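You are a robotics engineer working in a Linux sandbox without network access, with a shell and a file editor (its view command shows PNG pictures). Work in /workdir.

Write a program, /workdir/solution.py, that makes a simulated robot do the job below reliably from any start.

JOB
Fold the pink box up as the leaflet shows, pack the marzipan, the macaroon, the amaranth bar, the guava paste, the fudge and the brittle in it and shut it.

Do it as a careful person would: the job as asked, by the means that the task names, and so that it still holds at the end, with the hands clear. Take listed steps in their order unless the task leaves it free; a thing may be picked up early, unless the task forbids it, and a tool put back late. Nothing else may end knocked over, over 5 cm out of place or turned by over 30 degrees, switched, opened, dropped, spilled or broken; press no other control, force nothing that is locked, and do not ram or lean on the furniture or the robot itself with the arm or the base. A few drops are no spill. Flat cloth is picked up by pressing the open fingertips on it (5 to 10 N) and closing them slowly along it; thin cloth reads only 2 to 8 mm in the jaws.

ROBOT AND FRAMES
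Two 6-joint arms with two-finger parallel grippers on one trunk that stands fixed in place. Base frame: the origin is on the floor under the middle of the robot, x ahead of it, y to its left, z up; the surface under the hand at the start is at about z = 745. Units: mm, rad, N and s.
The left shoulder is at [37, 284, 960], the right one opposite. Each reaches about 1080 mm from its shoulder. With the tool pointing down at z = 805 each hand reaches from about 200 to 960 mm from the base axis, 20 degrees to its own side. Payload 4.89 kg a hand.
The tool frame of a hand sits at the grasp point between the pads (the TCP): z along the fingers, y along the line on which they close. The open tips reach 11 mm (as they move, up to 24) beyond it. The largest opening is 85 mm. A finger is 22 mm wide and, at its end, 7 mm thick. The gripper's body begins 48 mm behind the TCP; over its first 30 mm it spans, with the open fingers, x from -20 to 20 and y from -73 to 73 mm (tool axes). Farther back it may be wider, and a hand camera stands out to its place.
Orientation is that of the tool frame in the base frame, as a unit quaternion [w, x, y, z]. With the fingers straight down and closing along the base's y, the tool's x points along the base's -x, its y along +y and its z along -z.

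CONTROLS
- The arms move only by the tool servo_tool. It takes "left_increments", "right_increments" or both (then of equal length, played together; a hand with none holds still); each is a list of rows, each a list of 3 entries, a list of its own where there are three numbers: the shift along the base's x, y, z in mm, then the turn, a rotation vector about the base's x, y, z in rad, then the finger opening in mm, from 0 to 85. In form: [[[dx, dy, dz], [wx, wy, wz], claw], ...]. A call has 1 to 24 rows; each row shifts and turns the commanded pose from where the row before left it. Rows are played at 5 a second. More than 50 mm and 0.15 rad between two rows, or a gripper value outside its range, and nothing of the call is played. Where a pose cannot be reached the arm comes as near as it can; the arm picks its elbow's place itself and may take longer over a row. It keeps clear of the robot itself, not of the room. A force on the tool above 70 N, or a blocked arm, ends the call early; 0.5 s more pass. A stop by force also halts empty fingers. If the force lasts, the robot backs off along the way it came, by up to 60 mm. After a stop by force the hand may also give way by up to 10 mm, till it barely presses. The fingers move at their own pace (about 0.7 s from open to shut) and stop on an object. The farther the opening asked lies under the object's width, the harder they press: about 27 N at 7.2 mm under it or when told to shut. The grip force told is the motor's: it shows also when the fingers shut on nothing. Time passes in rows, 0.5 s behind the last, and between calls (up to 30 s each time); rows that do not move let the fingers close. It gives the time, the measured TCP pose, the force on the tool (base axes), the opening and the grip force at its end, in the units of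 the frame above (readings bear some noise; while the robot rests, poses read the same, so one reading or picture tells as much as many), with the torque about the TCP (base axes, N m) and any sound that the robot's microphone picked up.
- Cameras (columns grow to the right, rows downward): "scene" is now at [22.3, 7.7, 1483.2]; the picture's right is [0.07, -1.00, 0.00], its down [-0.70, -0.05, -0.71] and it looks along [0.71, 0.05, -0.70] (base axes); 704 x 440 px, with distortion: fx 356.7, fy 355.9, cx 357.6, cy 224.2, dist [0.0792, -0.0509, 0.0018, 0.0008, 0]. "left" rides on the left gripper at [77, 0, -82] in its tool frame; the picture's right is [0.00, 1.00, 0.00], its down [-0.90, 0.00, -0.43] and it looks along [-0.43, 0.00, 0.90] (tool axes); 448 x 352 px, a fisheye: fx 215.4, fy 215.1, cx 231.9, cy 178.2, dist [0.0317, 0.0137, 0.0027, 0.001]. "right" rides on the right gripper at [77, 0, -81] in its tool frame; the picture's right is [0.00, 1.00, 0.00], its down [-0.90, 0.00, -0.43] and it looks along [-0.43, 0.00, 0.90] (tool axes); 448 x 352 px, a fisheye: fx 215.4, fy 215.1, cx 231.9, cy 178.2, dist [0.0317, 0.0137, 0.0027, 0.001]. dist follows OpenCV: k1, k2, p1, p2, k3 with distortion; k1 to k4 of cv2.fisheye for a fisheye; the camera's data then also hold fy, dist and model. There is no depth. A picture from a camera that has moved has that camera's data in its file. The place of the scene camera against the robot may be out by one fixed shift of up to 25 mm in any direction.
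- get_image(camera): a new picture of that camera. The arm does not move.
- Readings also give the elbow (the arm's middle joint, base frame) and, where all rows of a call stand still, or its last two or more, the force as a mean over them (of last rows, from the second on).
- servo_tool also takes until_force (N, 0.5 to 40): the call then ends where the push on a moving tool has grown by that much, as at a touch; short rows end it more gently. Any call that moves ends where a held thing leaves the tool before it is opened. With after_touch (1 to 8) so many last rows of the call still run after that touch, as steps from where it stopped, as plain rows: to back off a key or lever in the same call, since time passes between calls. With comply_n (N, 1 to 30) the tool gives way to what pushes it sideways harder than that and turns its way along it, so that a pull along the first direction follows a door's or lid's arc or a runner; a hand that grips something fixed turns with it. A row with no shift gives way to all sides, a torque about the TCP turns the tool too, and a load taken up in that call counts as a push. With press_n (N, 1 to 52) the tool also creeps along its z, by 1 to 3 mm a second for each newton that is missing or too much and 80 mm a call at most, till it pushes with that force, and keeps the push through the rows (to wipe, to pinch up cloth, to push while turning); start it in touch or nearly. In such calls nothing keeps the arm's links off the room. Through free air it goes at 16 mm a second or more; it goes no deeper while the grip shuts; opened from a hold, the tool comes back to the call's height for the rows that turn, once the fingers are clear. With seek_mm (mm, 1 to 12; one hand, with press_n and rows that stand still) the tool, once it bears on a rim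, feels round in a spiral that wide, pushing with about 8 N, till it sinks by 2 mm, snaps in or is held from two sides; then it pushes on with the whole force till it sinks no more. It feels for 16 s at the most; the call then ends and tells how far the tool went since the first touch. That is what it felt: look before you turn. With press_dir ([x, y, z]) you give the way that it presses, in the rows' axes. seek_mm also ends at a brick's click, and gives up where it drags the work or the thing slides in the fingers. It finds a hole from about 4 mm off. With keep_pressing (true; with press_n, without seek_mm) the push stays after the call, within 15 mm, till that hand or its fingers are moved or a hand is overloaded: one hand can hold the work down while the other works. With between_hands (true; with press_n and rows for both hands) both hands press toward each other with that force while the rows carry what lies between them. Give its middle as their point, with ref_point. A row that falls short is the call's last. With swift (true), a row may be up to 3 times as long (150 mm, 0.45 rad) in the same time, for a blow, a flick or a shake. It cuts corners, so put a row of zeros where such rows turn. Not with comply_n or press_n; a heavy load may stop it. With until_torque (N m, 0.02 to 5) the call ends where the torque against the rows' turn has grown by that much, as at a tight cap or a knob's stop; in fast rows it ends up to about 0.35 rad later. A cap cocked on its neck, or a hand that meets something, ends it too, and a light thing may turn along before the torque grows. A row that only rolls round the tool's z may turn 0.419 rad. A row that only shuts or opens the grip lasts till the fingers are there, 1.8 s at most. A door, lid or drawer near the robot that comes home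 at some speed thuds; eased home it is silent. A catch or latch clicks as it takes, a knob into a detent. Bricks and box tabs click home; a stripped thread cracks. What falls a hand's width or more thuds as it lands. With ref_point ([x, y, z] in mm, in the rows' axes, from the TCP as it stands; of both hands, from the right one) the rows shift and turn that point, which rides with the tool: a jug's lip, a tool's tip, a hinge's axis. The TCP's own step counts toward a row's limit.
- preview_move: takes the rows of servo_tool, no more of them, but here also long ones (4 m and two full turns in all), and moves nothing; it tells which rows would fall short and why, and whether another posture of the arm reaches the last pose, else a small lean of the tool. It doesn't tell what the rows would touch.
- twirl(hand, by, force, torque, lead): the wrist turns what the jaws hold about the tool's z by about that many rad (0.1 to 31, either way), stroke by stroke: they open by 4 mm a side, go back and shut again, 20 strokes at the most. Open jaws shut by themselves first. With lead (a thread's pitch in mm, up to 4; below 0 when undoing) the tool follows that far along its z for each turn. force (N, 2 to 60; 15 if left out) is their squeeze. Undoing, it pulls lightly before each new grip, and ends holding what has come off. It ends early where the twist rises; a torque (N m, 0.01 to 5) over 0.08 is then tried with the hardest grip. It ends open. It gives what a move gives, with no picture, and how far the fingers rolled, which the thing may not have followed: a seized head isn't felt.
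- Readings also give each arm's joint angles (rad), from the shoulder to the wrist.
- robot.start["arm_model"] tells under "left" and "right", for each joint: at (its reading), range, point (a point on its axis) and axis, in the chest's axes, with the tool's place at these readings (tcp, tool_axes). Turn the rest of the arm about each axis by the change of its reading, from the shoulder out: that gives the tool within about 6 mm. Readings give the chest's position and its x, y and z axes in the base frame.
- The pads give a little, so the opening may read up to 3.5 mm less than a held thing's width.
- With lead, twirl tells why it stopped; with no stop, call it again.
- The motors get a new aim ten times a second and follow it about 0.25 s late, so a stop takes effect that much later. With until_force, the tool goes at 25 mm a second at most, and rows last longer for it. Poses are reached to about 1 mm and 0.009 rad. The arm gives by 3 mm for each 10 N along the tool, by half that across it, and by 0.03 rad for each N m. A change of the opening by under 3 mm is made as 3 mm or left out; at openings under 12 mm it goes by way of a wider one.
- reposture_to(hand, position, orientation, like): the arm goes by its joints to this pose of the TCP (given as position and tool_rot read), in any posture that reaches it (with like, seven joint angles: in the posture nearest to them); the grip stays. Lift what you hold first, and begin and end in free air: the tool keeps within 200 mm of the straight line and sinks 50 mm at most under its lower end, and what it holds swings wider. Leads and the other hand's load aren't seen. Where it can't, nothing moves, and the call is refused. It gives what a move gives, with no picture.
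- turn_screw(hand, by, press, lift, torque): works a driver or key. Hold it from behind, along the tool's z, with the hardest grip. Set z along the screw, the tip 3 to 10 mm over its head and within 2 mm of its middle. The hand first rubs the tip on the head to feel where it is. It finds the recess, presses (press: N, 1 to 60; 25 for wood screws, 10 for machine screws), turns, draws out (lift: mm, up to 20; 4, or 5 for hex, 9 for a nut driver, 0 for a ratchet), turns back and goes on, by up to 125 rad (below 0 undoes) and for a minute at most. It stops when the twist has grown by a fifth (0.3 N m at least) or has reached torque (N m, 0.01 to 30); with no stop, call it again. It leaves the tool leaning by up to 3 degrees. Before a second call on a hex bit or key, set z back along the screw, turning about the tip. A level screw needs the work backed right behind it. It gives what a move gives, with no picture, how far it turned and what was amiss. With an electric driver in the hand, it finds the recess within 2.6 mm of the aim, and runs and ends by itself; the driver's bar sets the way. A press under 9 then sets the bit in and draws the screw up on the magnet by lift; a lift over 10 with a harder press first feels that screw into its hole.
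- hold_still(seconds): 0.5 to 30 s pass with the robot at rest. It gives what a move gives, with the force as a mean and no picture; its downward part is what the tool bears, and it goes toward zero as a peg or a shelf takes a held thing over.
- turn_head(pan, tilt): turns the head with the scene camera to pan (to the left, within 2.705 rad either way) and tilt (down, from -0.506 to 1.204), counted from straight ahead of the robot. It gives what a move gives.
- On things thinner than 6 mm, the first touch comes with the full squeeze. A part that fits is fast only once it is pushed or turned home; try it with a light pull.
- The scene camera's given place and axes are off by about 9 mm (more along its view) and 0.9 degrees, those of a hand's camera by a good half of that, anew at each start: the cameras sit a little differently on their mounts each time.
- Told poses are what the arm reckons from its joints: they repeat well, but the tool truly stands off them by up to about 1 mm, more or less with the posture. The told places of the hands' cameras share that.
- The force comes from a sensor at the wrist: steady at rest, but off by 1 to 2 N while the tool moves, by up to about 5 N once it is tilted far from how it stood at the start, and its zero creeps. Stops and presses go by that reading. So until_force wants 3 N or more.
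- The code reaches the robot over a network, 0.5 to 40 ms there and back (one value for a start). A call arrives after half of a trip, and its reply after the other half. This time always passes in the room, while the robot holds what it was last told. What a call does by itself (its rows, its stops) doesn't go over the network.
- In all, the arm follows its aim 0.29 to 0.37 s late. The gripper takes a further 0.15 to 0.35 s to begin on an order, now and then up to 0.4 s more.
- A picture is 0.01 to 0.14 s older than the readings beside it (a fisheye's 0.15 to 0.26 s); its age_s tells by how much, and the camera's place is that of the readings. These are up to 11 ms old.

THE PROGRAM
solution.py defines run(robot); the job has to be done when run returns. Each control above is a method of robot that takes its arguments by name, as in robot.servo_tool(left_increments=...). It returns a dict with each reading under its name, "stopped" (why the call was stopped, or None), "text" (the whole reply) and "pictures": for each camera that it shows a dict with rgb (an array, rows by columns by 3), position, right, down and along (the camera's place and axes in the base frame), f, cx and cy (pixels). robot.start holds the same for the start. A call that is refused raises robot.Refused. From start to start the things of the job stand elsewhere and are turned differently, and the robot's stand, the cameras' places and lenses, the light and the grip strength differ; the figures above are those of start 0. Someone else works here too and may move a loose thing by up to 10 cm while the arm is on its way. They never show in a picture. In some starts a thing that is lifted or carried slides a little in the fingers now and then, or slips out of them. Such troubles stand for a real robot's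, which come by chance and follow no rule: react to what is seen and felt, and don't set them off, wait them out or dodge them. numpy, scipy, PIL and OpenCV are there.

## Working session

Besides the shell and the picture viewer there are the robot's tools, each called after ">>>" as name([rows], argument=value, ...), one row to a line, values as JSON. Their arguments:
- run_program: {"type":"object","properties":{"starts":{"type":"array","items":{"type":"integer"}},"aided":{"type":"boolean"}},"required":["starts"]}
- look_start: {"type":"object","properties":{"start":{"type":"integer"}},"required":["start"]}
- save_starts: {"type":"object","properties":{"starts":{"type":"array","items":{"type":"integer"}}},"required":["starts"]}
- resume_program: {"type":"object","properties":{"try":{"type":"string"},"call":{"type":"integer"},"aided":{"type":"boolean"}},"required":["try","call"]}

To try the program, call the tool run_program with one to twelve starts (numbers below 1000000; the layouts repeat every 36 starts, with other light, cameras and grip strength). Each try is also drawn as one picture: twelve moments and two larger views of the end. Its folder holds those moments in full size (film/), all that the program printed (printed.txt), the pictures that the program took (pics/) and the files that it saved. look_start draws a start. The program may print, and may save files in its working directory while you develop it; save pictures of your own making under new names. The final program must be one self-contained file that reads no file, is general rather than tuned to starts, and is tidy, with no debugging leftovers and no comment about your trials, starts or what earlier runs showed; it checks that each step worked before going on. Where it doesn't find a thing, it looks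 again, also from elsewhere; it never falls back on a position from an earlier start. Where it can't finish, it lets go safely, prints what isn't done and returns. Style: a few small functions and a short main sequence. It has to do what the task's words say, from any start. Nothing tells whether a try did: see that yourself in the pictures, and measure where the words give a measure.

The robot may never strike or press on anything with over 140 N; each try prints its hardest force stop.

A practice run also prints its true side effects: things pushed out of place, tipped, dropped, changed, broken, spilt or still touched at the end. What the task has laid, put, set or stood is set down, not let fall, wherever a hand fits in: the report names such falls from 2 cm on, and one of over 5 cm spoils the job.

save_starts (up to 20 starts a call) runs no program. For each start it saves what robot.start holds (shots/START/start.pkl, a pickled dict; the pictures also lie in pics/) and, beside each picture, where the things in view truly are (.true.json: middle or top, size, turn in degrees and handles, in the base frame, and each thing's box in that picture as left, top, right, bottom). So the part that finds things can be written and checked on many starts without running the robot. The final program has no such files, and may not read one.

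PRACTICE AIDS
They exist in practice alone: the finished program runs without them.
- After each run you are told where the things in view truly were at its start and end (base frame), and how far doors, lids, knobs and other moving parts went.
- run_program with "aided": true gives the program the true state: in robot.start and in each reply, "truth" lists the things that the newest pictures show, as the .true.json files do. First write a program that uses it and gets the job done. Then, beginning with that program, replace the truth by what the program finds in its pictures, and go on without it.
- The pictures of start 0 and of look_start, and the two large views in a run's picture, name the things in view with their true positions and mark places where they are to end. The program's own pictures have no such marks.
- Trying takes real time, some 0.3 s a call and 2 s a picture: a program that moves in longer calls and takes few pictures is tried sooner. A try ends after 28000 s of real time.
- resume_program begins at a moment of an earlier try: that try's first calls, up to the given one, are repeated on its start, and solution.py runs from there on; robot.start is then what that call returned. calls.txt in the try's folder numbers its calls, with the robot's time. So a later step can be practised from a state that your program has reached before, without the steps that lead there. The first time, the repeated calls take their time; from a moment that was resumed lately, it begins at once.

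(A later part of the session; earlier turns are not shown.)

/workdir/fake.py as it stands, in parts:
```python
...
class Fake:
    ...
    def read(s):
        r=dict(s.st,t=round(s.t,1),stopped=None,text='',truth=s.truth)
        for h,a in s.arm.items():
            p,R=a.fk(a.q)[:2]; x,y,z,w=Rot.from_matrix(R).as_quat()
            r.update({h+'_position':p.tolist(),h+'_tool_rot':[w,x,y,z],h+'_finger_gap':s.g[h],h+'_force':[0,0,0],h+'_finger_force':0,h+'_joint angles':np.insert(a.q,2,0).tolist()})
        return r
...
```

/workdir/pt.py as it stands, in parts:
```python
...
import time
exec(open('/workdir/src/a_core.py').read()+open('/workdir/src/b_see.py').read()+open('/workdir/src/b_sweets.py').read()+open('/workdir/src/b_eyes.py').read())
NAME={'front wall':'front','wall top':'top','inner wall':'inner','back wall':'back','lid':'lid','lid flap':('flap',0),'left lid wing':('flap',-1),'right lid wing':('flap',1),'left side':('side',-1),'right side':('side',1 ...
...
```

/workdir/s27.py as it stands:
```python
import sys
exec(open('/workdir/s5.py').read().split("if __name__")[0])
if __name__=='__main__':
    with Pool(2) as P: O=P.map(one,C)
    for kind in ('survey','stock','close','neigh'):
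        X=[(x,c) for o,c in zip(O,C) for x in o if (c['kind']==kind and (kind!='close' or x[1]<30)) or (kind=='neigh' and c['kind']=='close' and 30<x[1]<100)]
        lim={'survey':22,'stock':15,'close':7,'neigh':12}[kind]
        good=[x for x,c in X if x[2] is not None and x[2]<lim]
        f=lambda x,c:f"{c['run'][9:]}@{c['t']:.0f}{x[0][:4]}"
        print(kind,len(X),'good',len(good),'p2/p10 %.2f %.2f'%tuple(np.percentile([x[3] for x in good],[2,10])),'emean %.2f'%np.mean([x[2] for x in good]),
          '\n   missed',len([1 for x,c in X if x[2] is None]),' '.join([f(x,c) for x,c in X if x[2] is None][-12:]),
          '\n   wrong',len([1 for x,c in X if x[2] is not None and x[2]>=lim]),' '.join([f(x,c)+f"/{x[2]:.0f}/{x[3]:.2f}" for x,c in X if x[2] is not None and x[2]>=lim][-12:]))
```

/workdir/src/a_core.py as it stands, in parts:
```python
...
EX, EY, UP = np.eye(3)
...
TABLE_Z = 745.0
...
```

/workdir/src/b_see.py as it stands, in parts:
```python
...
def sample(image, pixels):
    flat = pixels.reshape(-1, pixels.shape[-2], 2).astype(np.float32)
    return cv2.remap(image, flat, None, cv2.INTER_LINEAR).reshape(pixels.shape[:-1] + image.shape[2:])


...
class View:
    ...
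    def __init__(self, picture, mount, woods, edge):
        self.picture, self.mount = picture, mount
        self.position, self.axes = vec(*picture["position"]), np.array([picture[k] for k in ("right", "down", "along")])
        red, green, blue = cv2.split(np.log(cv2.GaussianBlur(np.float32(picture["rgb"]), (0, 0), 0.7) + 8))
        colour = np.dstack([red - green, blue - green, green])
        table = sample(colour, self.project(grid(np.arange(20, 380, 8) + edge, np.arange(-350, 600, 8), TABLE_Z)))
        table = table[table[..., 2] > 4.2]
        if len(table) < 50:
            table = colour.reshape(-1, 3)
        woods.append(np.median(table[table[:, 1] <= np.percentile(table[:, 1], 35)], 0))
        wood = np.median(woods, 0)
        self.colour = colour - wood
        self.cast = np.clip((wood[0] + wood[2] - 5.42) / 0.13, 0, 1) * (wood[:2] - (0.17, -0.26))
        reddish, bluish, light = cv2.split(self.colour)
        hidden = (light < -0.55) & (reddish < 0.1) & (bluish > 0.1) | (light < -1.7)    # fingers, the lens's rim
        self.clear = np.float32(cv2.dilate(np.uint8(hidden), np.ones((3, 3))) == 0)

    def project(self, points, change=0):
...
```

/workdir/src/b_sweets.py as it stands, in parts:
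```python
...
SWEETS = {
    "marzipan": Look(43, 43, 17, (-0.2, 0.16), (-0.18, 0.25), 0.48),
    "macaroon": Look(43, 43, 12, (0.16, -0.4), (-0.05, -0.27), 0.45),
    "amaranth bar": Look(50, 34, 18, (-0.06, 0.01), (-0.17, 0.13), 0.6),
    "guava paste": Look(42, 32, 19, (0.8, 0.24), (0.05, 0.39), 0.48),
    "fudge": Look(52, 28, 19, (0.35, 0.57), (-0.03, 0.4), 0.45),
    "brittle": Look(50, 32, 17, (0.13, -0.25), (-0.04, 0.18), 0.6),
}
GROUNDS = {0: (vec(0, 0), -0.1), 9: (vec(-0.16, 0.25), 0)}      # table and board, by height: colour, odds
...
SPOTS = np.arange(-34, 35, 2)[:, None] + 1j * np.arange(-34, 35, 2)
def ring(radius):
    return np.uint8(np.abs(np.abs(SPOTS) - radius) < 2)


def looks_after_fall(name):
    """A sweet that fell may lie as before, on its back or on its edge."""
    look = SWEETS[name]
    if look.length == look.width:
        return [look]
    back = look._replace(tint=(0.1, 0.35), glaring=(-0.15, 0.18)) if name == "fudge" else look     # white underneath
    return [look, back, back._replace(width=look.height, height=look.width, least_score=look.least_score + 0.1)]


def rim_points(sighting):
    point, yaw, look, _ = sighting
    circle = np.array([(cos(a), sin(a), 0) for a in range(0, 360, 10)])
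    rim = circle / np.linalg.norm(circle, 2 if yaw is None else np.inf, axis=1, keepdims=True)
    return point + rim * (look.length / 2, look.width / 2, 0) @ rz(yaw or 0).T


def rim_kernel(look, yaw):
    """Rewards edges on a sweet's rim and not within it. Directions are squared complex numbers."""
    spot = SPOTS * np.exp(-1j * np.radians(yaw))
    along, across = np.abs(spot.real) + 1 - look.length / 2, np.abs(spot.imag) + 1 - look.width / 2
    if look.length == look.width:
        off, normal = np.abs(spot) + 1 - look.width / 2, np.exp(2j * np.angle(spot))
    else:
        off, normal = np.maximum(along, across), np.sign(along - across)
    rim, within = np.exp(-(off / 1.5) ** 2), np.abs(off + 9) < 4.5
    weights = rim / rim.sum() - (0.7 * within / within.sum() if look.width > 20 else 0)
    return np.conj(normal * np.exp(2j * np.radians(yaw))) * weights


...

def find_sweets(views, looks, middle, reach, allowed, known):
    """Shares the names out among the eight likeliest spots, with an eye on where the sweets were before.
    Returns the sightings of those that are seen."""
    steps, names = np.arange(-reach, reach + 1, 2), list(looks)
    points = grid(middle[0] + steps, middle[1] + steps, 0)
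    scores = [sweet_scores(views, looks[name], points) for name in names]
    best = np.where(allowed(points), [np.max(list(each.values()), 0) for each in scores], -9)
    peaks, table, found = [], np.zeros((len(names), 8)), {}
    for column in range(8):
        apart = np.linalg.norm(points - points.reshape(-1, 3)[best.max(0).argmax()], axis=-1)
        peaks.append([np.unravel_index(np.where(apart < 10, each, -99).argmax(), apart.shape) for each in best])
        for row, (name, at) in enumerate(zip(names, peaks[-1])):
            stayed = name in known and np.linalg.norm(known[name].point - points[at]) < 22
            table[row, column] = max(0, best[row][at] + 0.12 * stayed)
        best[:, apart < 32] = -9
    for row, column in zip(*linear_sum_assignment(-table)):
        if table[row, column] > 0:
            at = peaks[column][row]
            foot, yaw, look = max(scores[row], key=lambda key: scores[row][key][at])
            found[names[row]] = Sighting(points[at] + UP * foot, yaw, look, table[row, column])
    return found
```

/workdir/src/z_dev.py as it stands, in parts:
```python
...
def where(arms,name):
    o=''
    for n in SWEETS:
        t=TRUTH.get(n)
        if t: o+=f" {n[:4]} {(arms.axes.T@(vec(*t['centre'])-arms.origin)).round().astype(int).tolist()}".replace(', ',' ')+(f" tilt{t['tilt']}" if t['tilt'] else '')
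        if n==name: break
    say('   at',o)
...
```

```bash
cd /workdir; python - <<'E'
p='/workdir/src/b_see.py'; s=open(p).read()
old="""        red, green, blue = cv2.split(np.log(cv2.GaussianBlur(np.float32(picture["rgb"]), (0, 0), 0.7) + 8))
"""
assert old in s
s=s.replace(old,"""        rgb = cv2.GaussianBlur(np.float32(picture["rgb"]), (0, 0), 0.7)
        self.blown = np.float32(cv2.erode(rgb.min(-1), np.ones((5, 5))) > 235)
        red, green, blue = cv2.split(np.log(rgb + 8))
""")
open(p,'w').write(s)
p='/workdir/src/b_sweets.py'; s=open(p).read()
a=s.index("def rim_kernel"); b=s.index("def find_sweets")
s=s[:a]+'''def kernels(look, yaw):
    """The first rewards edges on a sweet's rim and not within it, the second averages over its top.
    Directions are squared complex numbers."""
    spot = SPOTS * np.exp(-1j * np.radians(yaw))
    along, across = np.abs(spot.real) + 1 - look.length / 2, np.abs(spot.imag) + 1 - look.width / 2
    if look.length == look.width:
        off, normal = np.abs(spot) + 1 - look.width / 2, np.exp(2j * np.angle(spot))
    else:
        off, normal = np.maximum(along, across), np.sign(along - across)
    rim, within, top = np.exp(-(off / 1.5) ** 2), np.abs(off + 9) < 4.5, off < -3
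    weights = rim / rim.sum() - (0.7 * within / within.sum() if look.width > 20 else 0)
    return np.conj(normal * np.exp(2j * np.radians(yaw))) * weights, top / top.sum()


def top_view(views, points):
    """The edges that the views agree on at these points, and the colours there."""
    edges, tints, seen = 0, 0, 1e-6
    for view in views:
        pixels = view.project(points)
        colour = sample(view.colour, pixels)
        clear = cv2.erode(np.float32(sample(view.clear, pixels) > 0.9), np.ones((3, 3)))
        trust = clear * (1 - 0.7 * sample(view.blown, pixels))
        edge = (cv2.Sobel(colour, -1, 0, 1) + 1j * cv2.Sobel(colour, -1, 1, 0)) ** 2 @ [2, 2, 1]
        edges += trust * edge / (np.abs(edge) + 0.045)
        tints += trust[..., None] * (colour[..., :2] + view.cast)
        seen += trust
    return edges / seen, np.where(seen[..., None] > 0.1, tints / seen[..., None], -0.5)


def sweet_scores(views, looks, points):
    """How well a sweet's rim, colour and ground match at these points of the table, by foot, yaw and look."""
    scores = {}
    for look, (foot, (below, odds)) in product(looks, GROUNDS.items()):
        edges, tints = top_view(views, points + UP * (TABLE_Z + foot + look.height - 1.5))
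        backing = cv2.filter2D(np.exp(-((tints - below) ** 2).sum(-1) / 0.03), -1, ring(32) / ring(32).sum())
        likely, tints = odds + 0.3 * backing - look.least_score, cv2.blur(tints, (3, 3))
        stray, whiter = tints - look.tint, np.subtract(look.glaring, look.tint)
        glare = np.clip(stray @ whiter / (whiter @ whiter), 0, 1)
        unlike = np.minimum(((stray - glare[..., None] * whiter) ** 2).sum(-1) / 0.06 + 0.15 * glare ** 2, 1)
        if look is SWEETS["marzipan"]:  # white on white, it may show little more than its teal dot
            red = tints[..., 0]
            likely += 0.25 * cv2.dilate(np.clip((cv2.erode(red, ring(10)) - red) / 0.12, 0, 1), ring(9))
        for yaw in range(0, 180, 10) if look.length > look.width else [None]:
            rim, top = kernels(look, yaw or 0)
            scores[foot, yaw, look] = fftconvolve(edges, rim, "same").real - cv2.filter2D(unlike, -1, top) + likely
    return scores


'''+s[b:]
open(p,'w').write(s)
E
python s27.py | cut -c1-330; cat s14.py | head -50; cat s15.py | head -40
```

```text
survey 282 good 274 p2/p10 0.11 0.25 emean 6.18 
   missed 4 11@4brit 403@4marz 403@4fudg 403@4brit 
   wrong 4 43@4brit/95/0.21 11@4marz/59/0.18 11@4amar/107/0.15 403@4amar/172/0.07
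stock 282 good 272 p2/p10 0.09 0.18 emean 3.34 
   missed 8 63@60fudg 71@60brit 11@59brit 403@60marz 403@60maca 403@60amar 403@60fudg 403@60brit 
   wrong 2 11@59marz/19/0.10 11@59amar/101/0.00
close 369 good 354 p2/p10 0.10 0.21 emean 1.64 
   missed 12 59@463guav 59@539amar 59@567amar 60@489amar 60@522amar 60@685brit 61@723brit 61@840guav 63@498amar 66@655guav 66@718guav 69@719guav 
   wrong 3 59@463amar/14/0.17 11@412marz/7/0.13 403@464amar/127/0.01
neigh 400 good 386 p2/p10 0.15 0.27 emean 2.58 
   missed 6 59@463brit 59@539guav 59@567guav 60@489guav 76@928maca 403@464fudg 
   wrong 8 44@502brit/16/0.31 45@466brit/14/0.32 49@482brit/15/0.32 56@483brit/16/0.32 403@418amar/150/0.03 403@490brit/102/0.09 403@542brit/91/0.11 416@479brit/16/0.27
# cases of sweets dropped on the wood
import sys, glob, pickle, numpy as np, cv2
from dp import recs
exec(''.join(open(f'/workdir/src/{n}.py').read() for n in ('a_core','b_see')))
N=["marzipan","macaroon","amaranth bar","guava paste","fudge","brittle"]
cases=[]
def pic(r): p=dict(r['pics']['right']); p.pop('truth'); p['rgb']=cv2.imencode('.png',p['rgb'])[1]; return p
for d in sorted(sum([glob.glob(f'runs/{k}*/data.pkl') for k in sys.argv[1:]],[])):
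    R=[r for r in recs(d) if r['tag'][:5] in ('wood ','close')]; run=d.split('/')[1]
    for a,b in zip(R[::2],R[1::2]):
        st=b['state']; p=b['pics']['right']; kind,name=b['tag'].split(' ',1)
        Rt=np.array([p['right'],p['down'],p['along']]); tool=np.array([[0,1,0],[-.9,0,-.43],[-.43,0,.9]]); turn=Rt.T@tool
        tcp=vec(*p['position'])-turn@(77,0,-81); mid=tcp+turn[:,2]*31-((-90,40,0) if kind=='wood' else 0)
        cases.append(dict(run=run,kind=kind,name=name,t=b['t'],pics=[pic(a),pic(b)],mount=st['mounts']['right'],edge=st['edge'],woods=st['woods']['right'],tilt=b['truth'][name]['tilt'],
            truth={n:(vec(*b['truth'][n]['centre']),b['truth'][n]['yaw']) for n in N if n in b['truth']},place=st['place'],folds=st['folds'],packed=set(st['packed']),middle=mid,reach=200 if kind=='wood' else 130))
pickle.dump(cases,open('/tmp/s14.pkl','wb')); print(len(cases))
# tumbled sweets from the hunts of the drop runs
for d in sorted(glob.glob('runs/03[46]*/data.pkl')):
    R=recs(d); run=d.split('/')[1]
    for a,b in zip(R,R[1:]):
        if list(a['pics'])!=['right'] or list(b['pics'])!=['right'] or ('flap',0) not in b['state']['folds']: continue
        st=b['state']; name=next((n for n in N if n not in st['packed']),None)
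        if not name or b['truth'][name]['tilt']<60 or np.linalg.norm(vec(*a['pics']['right']['position'])-b['pics']['right']['position']-(50,-90,20))>8: continue
        p=b['pics']['right']; Rt=np.array([p['right'],p['down'],p['along']]); turn=Rt.T@np.array([[0,1,0],[-.9,0,-.43],[-.43,0,.9]])
        mid=vec(*p['position'])-turn@(77,0,-81)+turn[:,2]*31-(-90,40,0)
        cases.append(dict(run=run,kind='wood',name=name,t=b['t'],pics=[pic(a),pic(b)],mount=st['mounts']['right'],edge=st['edge'],woods=st['woods']['right'],tilt=b['truth'][name]['tilt'],
            truth={n:(vec(*b['truth'][n]['centre']),b['truth'][n]['yaw']) for n in N if n in b['truth']},place=st['place'],folds=st['folds'],packed=set(st['packed']),middle=mid,reach=200))
pickle.dump(cases,open('/tmp/s14.pkl','wb')); print(len(cases))
import sys, pickle, numpy as np, cv2
from multiprocessing import Pool
exec(''.join(open(f'/workdir/src/{n}.py').read() for n in ('a_core','b_see','b_sweets','b_eyes')))
ONLY=None; VERB=0; ONEDGE=False
for a in sys.argv[1:]: exec(a)
C=[c for c in pickle.load(open('/tmp/s14.pkl','rb')) if (60<c['tilt']<120)==ONEDGE and not 20<c['tilt']%90<70 and np.linalg.norm(c['truth'][c['name']][0][:2]-c['middle'][:2])<110 and (ONLY is None or c['name'] in ONLY)]
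def one(c):
    cv2.setNumThreads(1)
    vs=[View({**p,'rgb':cv2.imdecode(p['rgb'],1)},c['mount'],list(c['woods']),c['edge']) for p in c['pics']]
    e=Eyes.__new__(Eyes); e.place,e.folds,e.packed,e.edge=c['place'],c['folds'],c['packed'],c['edge']
    st=np.arange(-c['reach'],c['reach']+1,2); P=grid(c['middle'][0]+st,c['middle'][1]+st,0)
    sc=sweet_scores(vs,looks_after_fall(c['name']),P); best=np.where(e.open_ground(P),np.max(list(sc.values()),0),-9)
    d=np.linalg.norm(P[...,:2]-c['truth'][c['name']][0][:2],axis=-1); far=d>32
    for n,(t,_) in c['truth'].items(): far&=np.linalg.norm(P[...,:2]-t[:2],axis=-1)>32
    at=np.unravel_index(np.where(d<32,best,-9).argmax(),d.shape); key=max(sc,key=lambda k:sc[k][at]); ja=np.unravel_index(np.where(far,best,-9).argmax(),d.shape)
    return best[at],best[ja],d[at],(wrap(key[1]-c['truth'][c['name']][1],180) if key[1] is not None else 0),key[0],e.in_box(P[ja])[:2],e.in_box(P[at])[1],key[2].width
if __name__=='__main__':
    with Pool(2) as P: O=P.map(one,C)
    for n in SWEETS:
      for kind in ('wood','close'):
        X=[(o,c) for o,c in zip(O,C) if c['name']==n and c['kind']==kind]
        if not X: continue
        t=np.array([o[0] for o,c in X]); j=np.array([o[1] for o,c in X]); e=np.array([o[2] for o,c in X])
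        print(n[:4],kind,len(X),'true',np.percentile(t,[0,10,25,50]).round(2),'junk',np.percentile(j,[50,90,100]).round(2),'beaten',(t<j).sum(),'below0',(t<0).sum(),'e>8',(e>8).sum(),'yaw>15',sum(abs(o[3])>15 for o,c in X),'wrong lie',sum((o[7]<20)!=(60<c['tilt']<120) for o,c in X))
        if VERB:
            for o,c in X:
                if o[0]<max(o[1],0)+0.03 or o[2]>8 or abs(o[3])>15: print('    ',c['run'][9:],c['t'],'tilt',c['tilt'],'Y%.0f true %.2f e%.0f y%.0f foot %d | junk %.2f'%(o[6],o[0],o[2],o[3],o[4],o[1]),o[5].round())
```

```bash
cd /workdir; ls -la /tmp/s14.pkl; (python s15.py "exec(open('src/old_b_sweets_041.txt').read())"; echo NEW; python s15.py; echo EDGE; python s15.py "ONEDGE=True" "exec(open('src/old_b_sweets_041.txt').read())"; echo NEW;  python s15.py "ONEDGE=True") 2>&1 | cut -c1-200
```

```text
-rw-r--r-- 1 agent agent 144862093 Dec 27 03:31 /tmp/s14.pkl
marz wood 11 true [-9.    0.17  0.4   0.87] junk [-0.02  0.12  0.14] beaten 1 below0 1 e>8 1 yaw>15 0 wrong lie 0
marz close 5 true [0.81 0.82 0.82 0.83] junk [-0.06  0.01  0.05] beaten 0 below0 0 e>8 0 yaw>15 0 wrong lie 0
maca wood 8 true [0.29 0.34 0.38 0.41] junk [-1.06 -0.67 -0.56] beaten 0 below0 0 e>8 0 yaw>15 0 wrong lie 0
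maca close 6 true [0.32 0.35 0.4  0.49] junk [-1.06 -1.01 -1.  ] beaten 0 below0 0 e>8 0 yaw>15 0 wrong lie 0
amar wood 30 true [-0.01  0.11  0.16  0.25] junk [-0.1  -0.04  0.02] beaten 0 below0 1 e>8 2 yaw>15 0 wrong lie 0
amar close 20 true [-0.07  0.15  0.23  0.28] junk [-0.06 -0.03 -0.  ] beaten 0 below0 1 e>8 1 yaw>15 0 wrong lie 0
guav wood 11 true [-9.    0.01  0.09  0.17] junk [-0.27 -0.01  0.02] beaten 1 below0 1 e>8 2 yaw>15 3 wrong lie 0
guav close 6 true [0.05 0.1  0.16 0.21] junk [-0.33 -0.02  0.21] beaten 1 below0 0 e>8 3 yaw>15 1 wrong lie 0
fudg wood 12 true [0.21 0.24 0.25 0.41] junk [-0.12 -0.01  0.02] beaten 0 below0 0 e>8 0 yaw>15 0 wrong lie 0
fudg close 6 true [0.33 0.41 0.5  0.57] junk [-0.06  0.02  0.08] beaten 0 below0 0 e>8 0 yaw>15 0 wrong lie 0
brit wood 30 true [-0.07 -0.02  0.04  0.09] junk [-0.07  0.03  0.06] beaten 3 below0 6 e>8 0 yaw>15 0 wrong lie 0
brit close 18 true [-0.07 -0.02  0.06  0.13] junk [-0.03  0.11  0.17] beaten 4 below0 3 e>8 3 yaw>15 0 wrong lie 0
NEW
marz wood 11 true [-9.    0.19  0.41  0.8 ] junk [-0.21 -0.18 -0.12] beaten 1 below0 1 e>8 1 yaw>15 0 wrong lie 0
marz close 5 true [0.76 0.77 0.78 0.78] junk [-0.23 -0.17 -0.16] beaten 0 below0 0 e>8 0 yaw>15 0 wrong lie 0
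maca wood 8 true [0.25 0.28 0.3  0.33] junk [-0.99 -0.91 -0.81] beaten 0 below0 0 e>8 0 yaw>15 0 wrong lie 0
maca close 6 true [0.27 0.28 0.31 0.36] junk [-0.95 -0.91 -0.91] beaten 0 below0 0 e>8 0 yaw>15 0 wrong lie 0
amar wood 30 true [-0.01  0.11  0.19  0.27] junk [-0.11 -0.08 -0.04] beaten 0 below0 1 e>8 2 yaw>15 0 wrong lie 0
amar close 20 true [-0.07  0.16  0.25  0.29] junk [-0.09 -0.04 -0.03] beaten 0 below0 1 e>8 1 yaw>15 0 wrong lie 0
guav wood 11 true [-9.   -0.06  0.05  0.17] junk [-0.32 -0.25 -0.2 ] beaten 1 below0 3 e>8 1 yaw>15 1 wrong lie 0
guav close 6 true [-0.1   0.01  0.14  0.19] junk [-0.41 -0.29 -0.27] beaten 0 below0 1 e>8 0 yaw>15 0 wrong lie 0
fudg wood 12 true [0.23 0.27 0.28 0.41] junk [-0.18 -0.14 -0.06] beaten 0 below0 0 e>8 0 yaw>15 0 wrong lie 0
fudg close 6 true [0.32 0.41 0.5  0.55] junk [-0.21 -0.1  -0.05] beaten 0 below0 0 e>8 0 yaw>15 0 wrong lie 0
brit wood 30 true [-0.04 -0.    0.05  0.1 ] junk [-0.11 -0.08 -0.06] beaten 0 below0 4 e>8 0 yaw>15 0 wrong lie 0
brit close 18 true [-0.06 -0.01  0.04  0.14] junk [-0.07  0.01  0.13] beaten 2 below0 3 e>8 1 yaw>15 0 wrong lie 0
EDGE
amar wood 4 true [0.1  0.11 0.11 0.12] junk [-0.13 -0.12 -0.11] beaten 0 below0 0 e>8 0 yaw>15 0 wrong lie 0
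fudg wood 15 true [0.15 0.17 0.19 0.22] junk [-0.02  0.09  0.14] beaten 0 below0 0 e>8 0 yaw>15 0 wrong lie 0
brit wood 1 true [0.01 0.01 0.01 0.01] junk [-0.14 -0.14 -0.14] beaten 0 below0 0 e>8 0 yaw>15 0 wrong lie 0
NEW
amar wood 4 true [0.1  0.1  0.11 0.12] junk [-0.13 -0.12 -0.12] beaten 0 below0 0 e>8 0 yaw>15 0 wrong lie 0
fudg wood 15 true [-0.08 -0.06 -0.04 -0.02] junk [-0.14 -0.04 -0.04] beaten 1 below0 10 e>8 0 yaw>15 0 wrong lie 0
brit wood 1 true [-0. -0. -0. -0.] junk [-0.15 -0.15 -0.15] beaten 0 below0 1 e>8 0 yaw>15 0 wrong lie 0
```

```bash
cd /workdir; python - <<'E'
p='/workdir/src/b_sweets.py'; s=open(p).read()
old=s[s.index("    back = look._replace(tint=(0.1, 0.35)"):s.index("def rim_points")]
s=s.replace(old,'''    back = look._replace(glaring=(-0.15, 0.2)) if name == "fudge" else look     # it is white underneath
    return [look, back, back._replace(width=look.height, height=look.width, least_score=look.least_score + 0.1)]


''')
s=s.replace("(-0.18, 0.25), 0.48","(-0.18, 0.25), 0.44").replace("(-0.05, -0.27), 0.45","(-0.05, -0.27), 0.3").replace("(0.05, 0.39), 0.48","(0.05, 0.39), 0.36").replace("(-0.04, 0.18), 0.6)","(-0.04, 0.18), 0.56)").replace("(-0.17, 0.13), 0.6)","(-0.17, 0.13), 0.58)")
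open(p,'w').write(s)
E
(python s15.py VERB=1; echo EDGE; python s15.py "ONEDGE=True" VERB=1) 2>&1 | cut -c1-200;  python s27.py | cut -c1-330
```

```text
marz wood 11 true [-9.    0.23  0.45  0.84] junk [-0.17 -0.14 -0.08] beaten 1 below0 1 e>8 1 yaw>15 0 wrong lie 0
     65 459.9 tilt 180 Y-244 true -9.00 e357 y0 foot 9 | junk -0.08 [ -97. -301.]
marz close 5 true [0.8  0.81 0.82 0.82] junk [-0.19 -0.13 -0.12] beaten 0 below0 0 e>8 0 yaw>15 0 wrong lie 0
maca wood 8 true [0.4  0.43 0.45 0.48] junk [-0.84 -0.76 -0.66] beaten 0 below0 0 e>8 0 yaw>15 0 wrong lie 0
maca close 6 true [0.42 0.43 0.46 0.51] junk [-0.8  -0.76 -0.76] beaten 0 below0 0 e>8 0 yaw>15 0 wrong lie 0
amar wood 30 true [0.01 0.13 0.21 0.29] junk [-0.09 -0.06 -0.02] beaten 0 below0 0 e>8 2 yaw>15 0 wrong lie 0
     59 452.6 tilt 0 Y-212 true 0.03 e15 y-2 foot 9 | junk -0.03 [-167. -429.]
     59 457.4 tilt 0 Y-217 true 0.14 e13 y-2 foot 9 | junk -0.12 [  -8. -337.]
     60 517.4 tilt 180 Y-124 true 0.01 e2 y2 foot 0 | junk -0.08 [-108. -142.]
amar close 20 true [-0.05  0.18  0.27  0.31] junk [-0.07 -0.02 -0.01] beaten 0 below0 1 e>8 1 yaw>15 0 wrong lie 0
     59 462.8 tilt 0 Y-220 true 0.19 e14 y-2 foot 9 | junk -0.03 [ -37. -333.]
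     60 522.0 tilt 180 Y-126 true -0.05 e3 y2 foot 0 | junk -0.07 [  17. -193.]
guav wood 11 true [-9.    0.06  0.17  0.29] junk [-0.2  -0.13 -0.08] beaten 1 below0 1 e>8 1 yaw>15 0 wrong lie 0
     50 748.1 tilt 180 Y-272 true -9.00 e301 y-10 foot 9 | junk -0.20 [110. -68.]
guav close 6 true [0.02 0.13 0.26 0.31] junk [-0.29 -0.17 -0.15] beaten 0 below0 0 e>8 0 yaw>15 0 wrong lie 0
     61 840.2 tilt 0 Y-230 true 0.02 e2 y4 foot 0 | junk -0.20 [ -69. -112.]
fudg wood 12 true [0.19 0.22 0.23 0.42] junk [-0.17 -0.13 -0.07] beaten 0 below0 0 e>8 0 yaw>15 0 wrong lie 0
fudg close 6 true [0.33 0.41 0.5  0.57] junk [-0.18 -0.09 -0.06] beaten 0 below0 0 e>8 0 yaw>15 0 wrong lie 0
brit wood 30 true [-0.    0.04  0.09  0.14] junk [-0.07 -0.04 -0.02] beaten 0 below0 1 e>8 0 yaw>15 0 wrong lie 0
     61 713.8 tilt 0 Y-238 true -0.00 e1 y-2 foot 0 | junk -0.06 [ 178. -418.]
     76 636.2 tilt 0 Y-196 true 0.01 e4 y4 foot 0 | junk -0.13 [-110. -145.]
brit close 18 true [-0.02  0.03  0.08  0.18] junk [-0.03  0.05  0.17] beaten 2 below0 1 e>8 1 yaw>15 0 wrong lie 0
     60 684.9 tilt 0 Y-137 true -0.02 e3 y3 foot 0 | junk -0.01 [-185. -204.]
     60 728.2 tilt 0 Y-199 true 0.19 e17 y3 foot 0 | junk 0.07 [ -85. -193.]
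     61 722.9 tilt 0 Y-237 true 0.01 e3 y-2 foot 0 | junk 0.02 [ -38. -231.]
EDGE
amar wood 4 true [0.12 0.12 0.13 0.14] junk [-0.11 -0.1  -0.1 ] beaten 0 below0 0 e>8 0 yaw>15 0 wrong lie 0
fudg wood 15 true [0.09 0.1  0.13 0.17] junk [-0.15 -0.07 -0.07] beaten 0 below0 0 e>8 0 yaw>15 0 wrong lie 0
brit wood 1 true [0.04 0.04 0.04 0.04] junk [-0.11 -0.11 -0.11] beaten 0 below0 0 e>8 0 yaw>15 0 wrong lie 0
survey 282 good 275 p2/p10 0.14 0.29 emean 6.21 
   missed 3 11@4brit 403@4fudg 403@4brit 
   wrong 4 43@4brit/95/0.25 11@4marz/59/0.22 11@4amar/107/0.17 403@4amar/172/0.09
stock 282 good 274 p2/p10 0.12 0.21 emean 3.35 
   missed 5 63@60fudg 11@59brit 403@60amar 403@60fudg 403@60brit 
   wrong 3 11@59marz/19/0.14 11@59amar/101/0.02 403@60marz/18/0.03
close 369 good 358 p2/p10 0.12 0.24 emean 1.64 
   missed 7 59@463guav 59@539amar 59@567amar 60@489amar 60@522amar 63@498amar 66@718guav 
   wrong 4 59@463amar/14/0.19 61@723brit/32/0.02 11@412marz/7/0.17 403@464amar/127/0.03
neigh 400 good 388 p2/p10 0.17 0.32 emean 2.58 
   missed 3 59@567guav 60@489guav 403@464fudg 
   wrong 9 44@502brit/16/0.35 45@466brit/14/0.36 49@482brit/15/0.36 56@483brit/16/0.36 59@463brit/144/0.01 403@418amar/150/0.05 403@490brit/102/0.13 403@542brit/91/0.15 416@479brit/16/0.31
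```

```bash
cd /workdir; ./mk; python -c "import ast;ast.parse(open('solution.py').read())"
```

```text
(no output)
```

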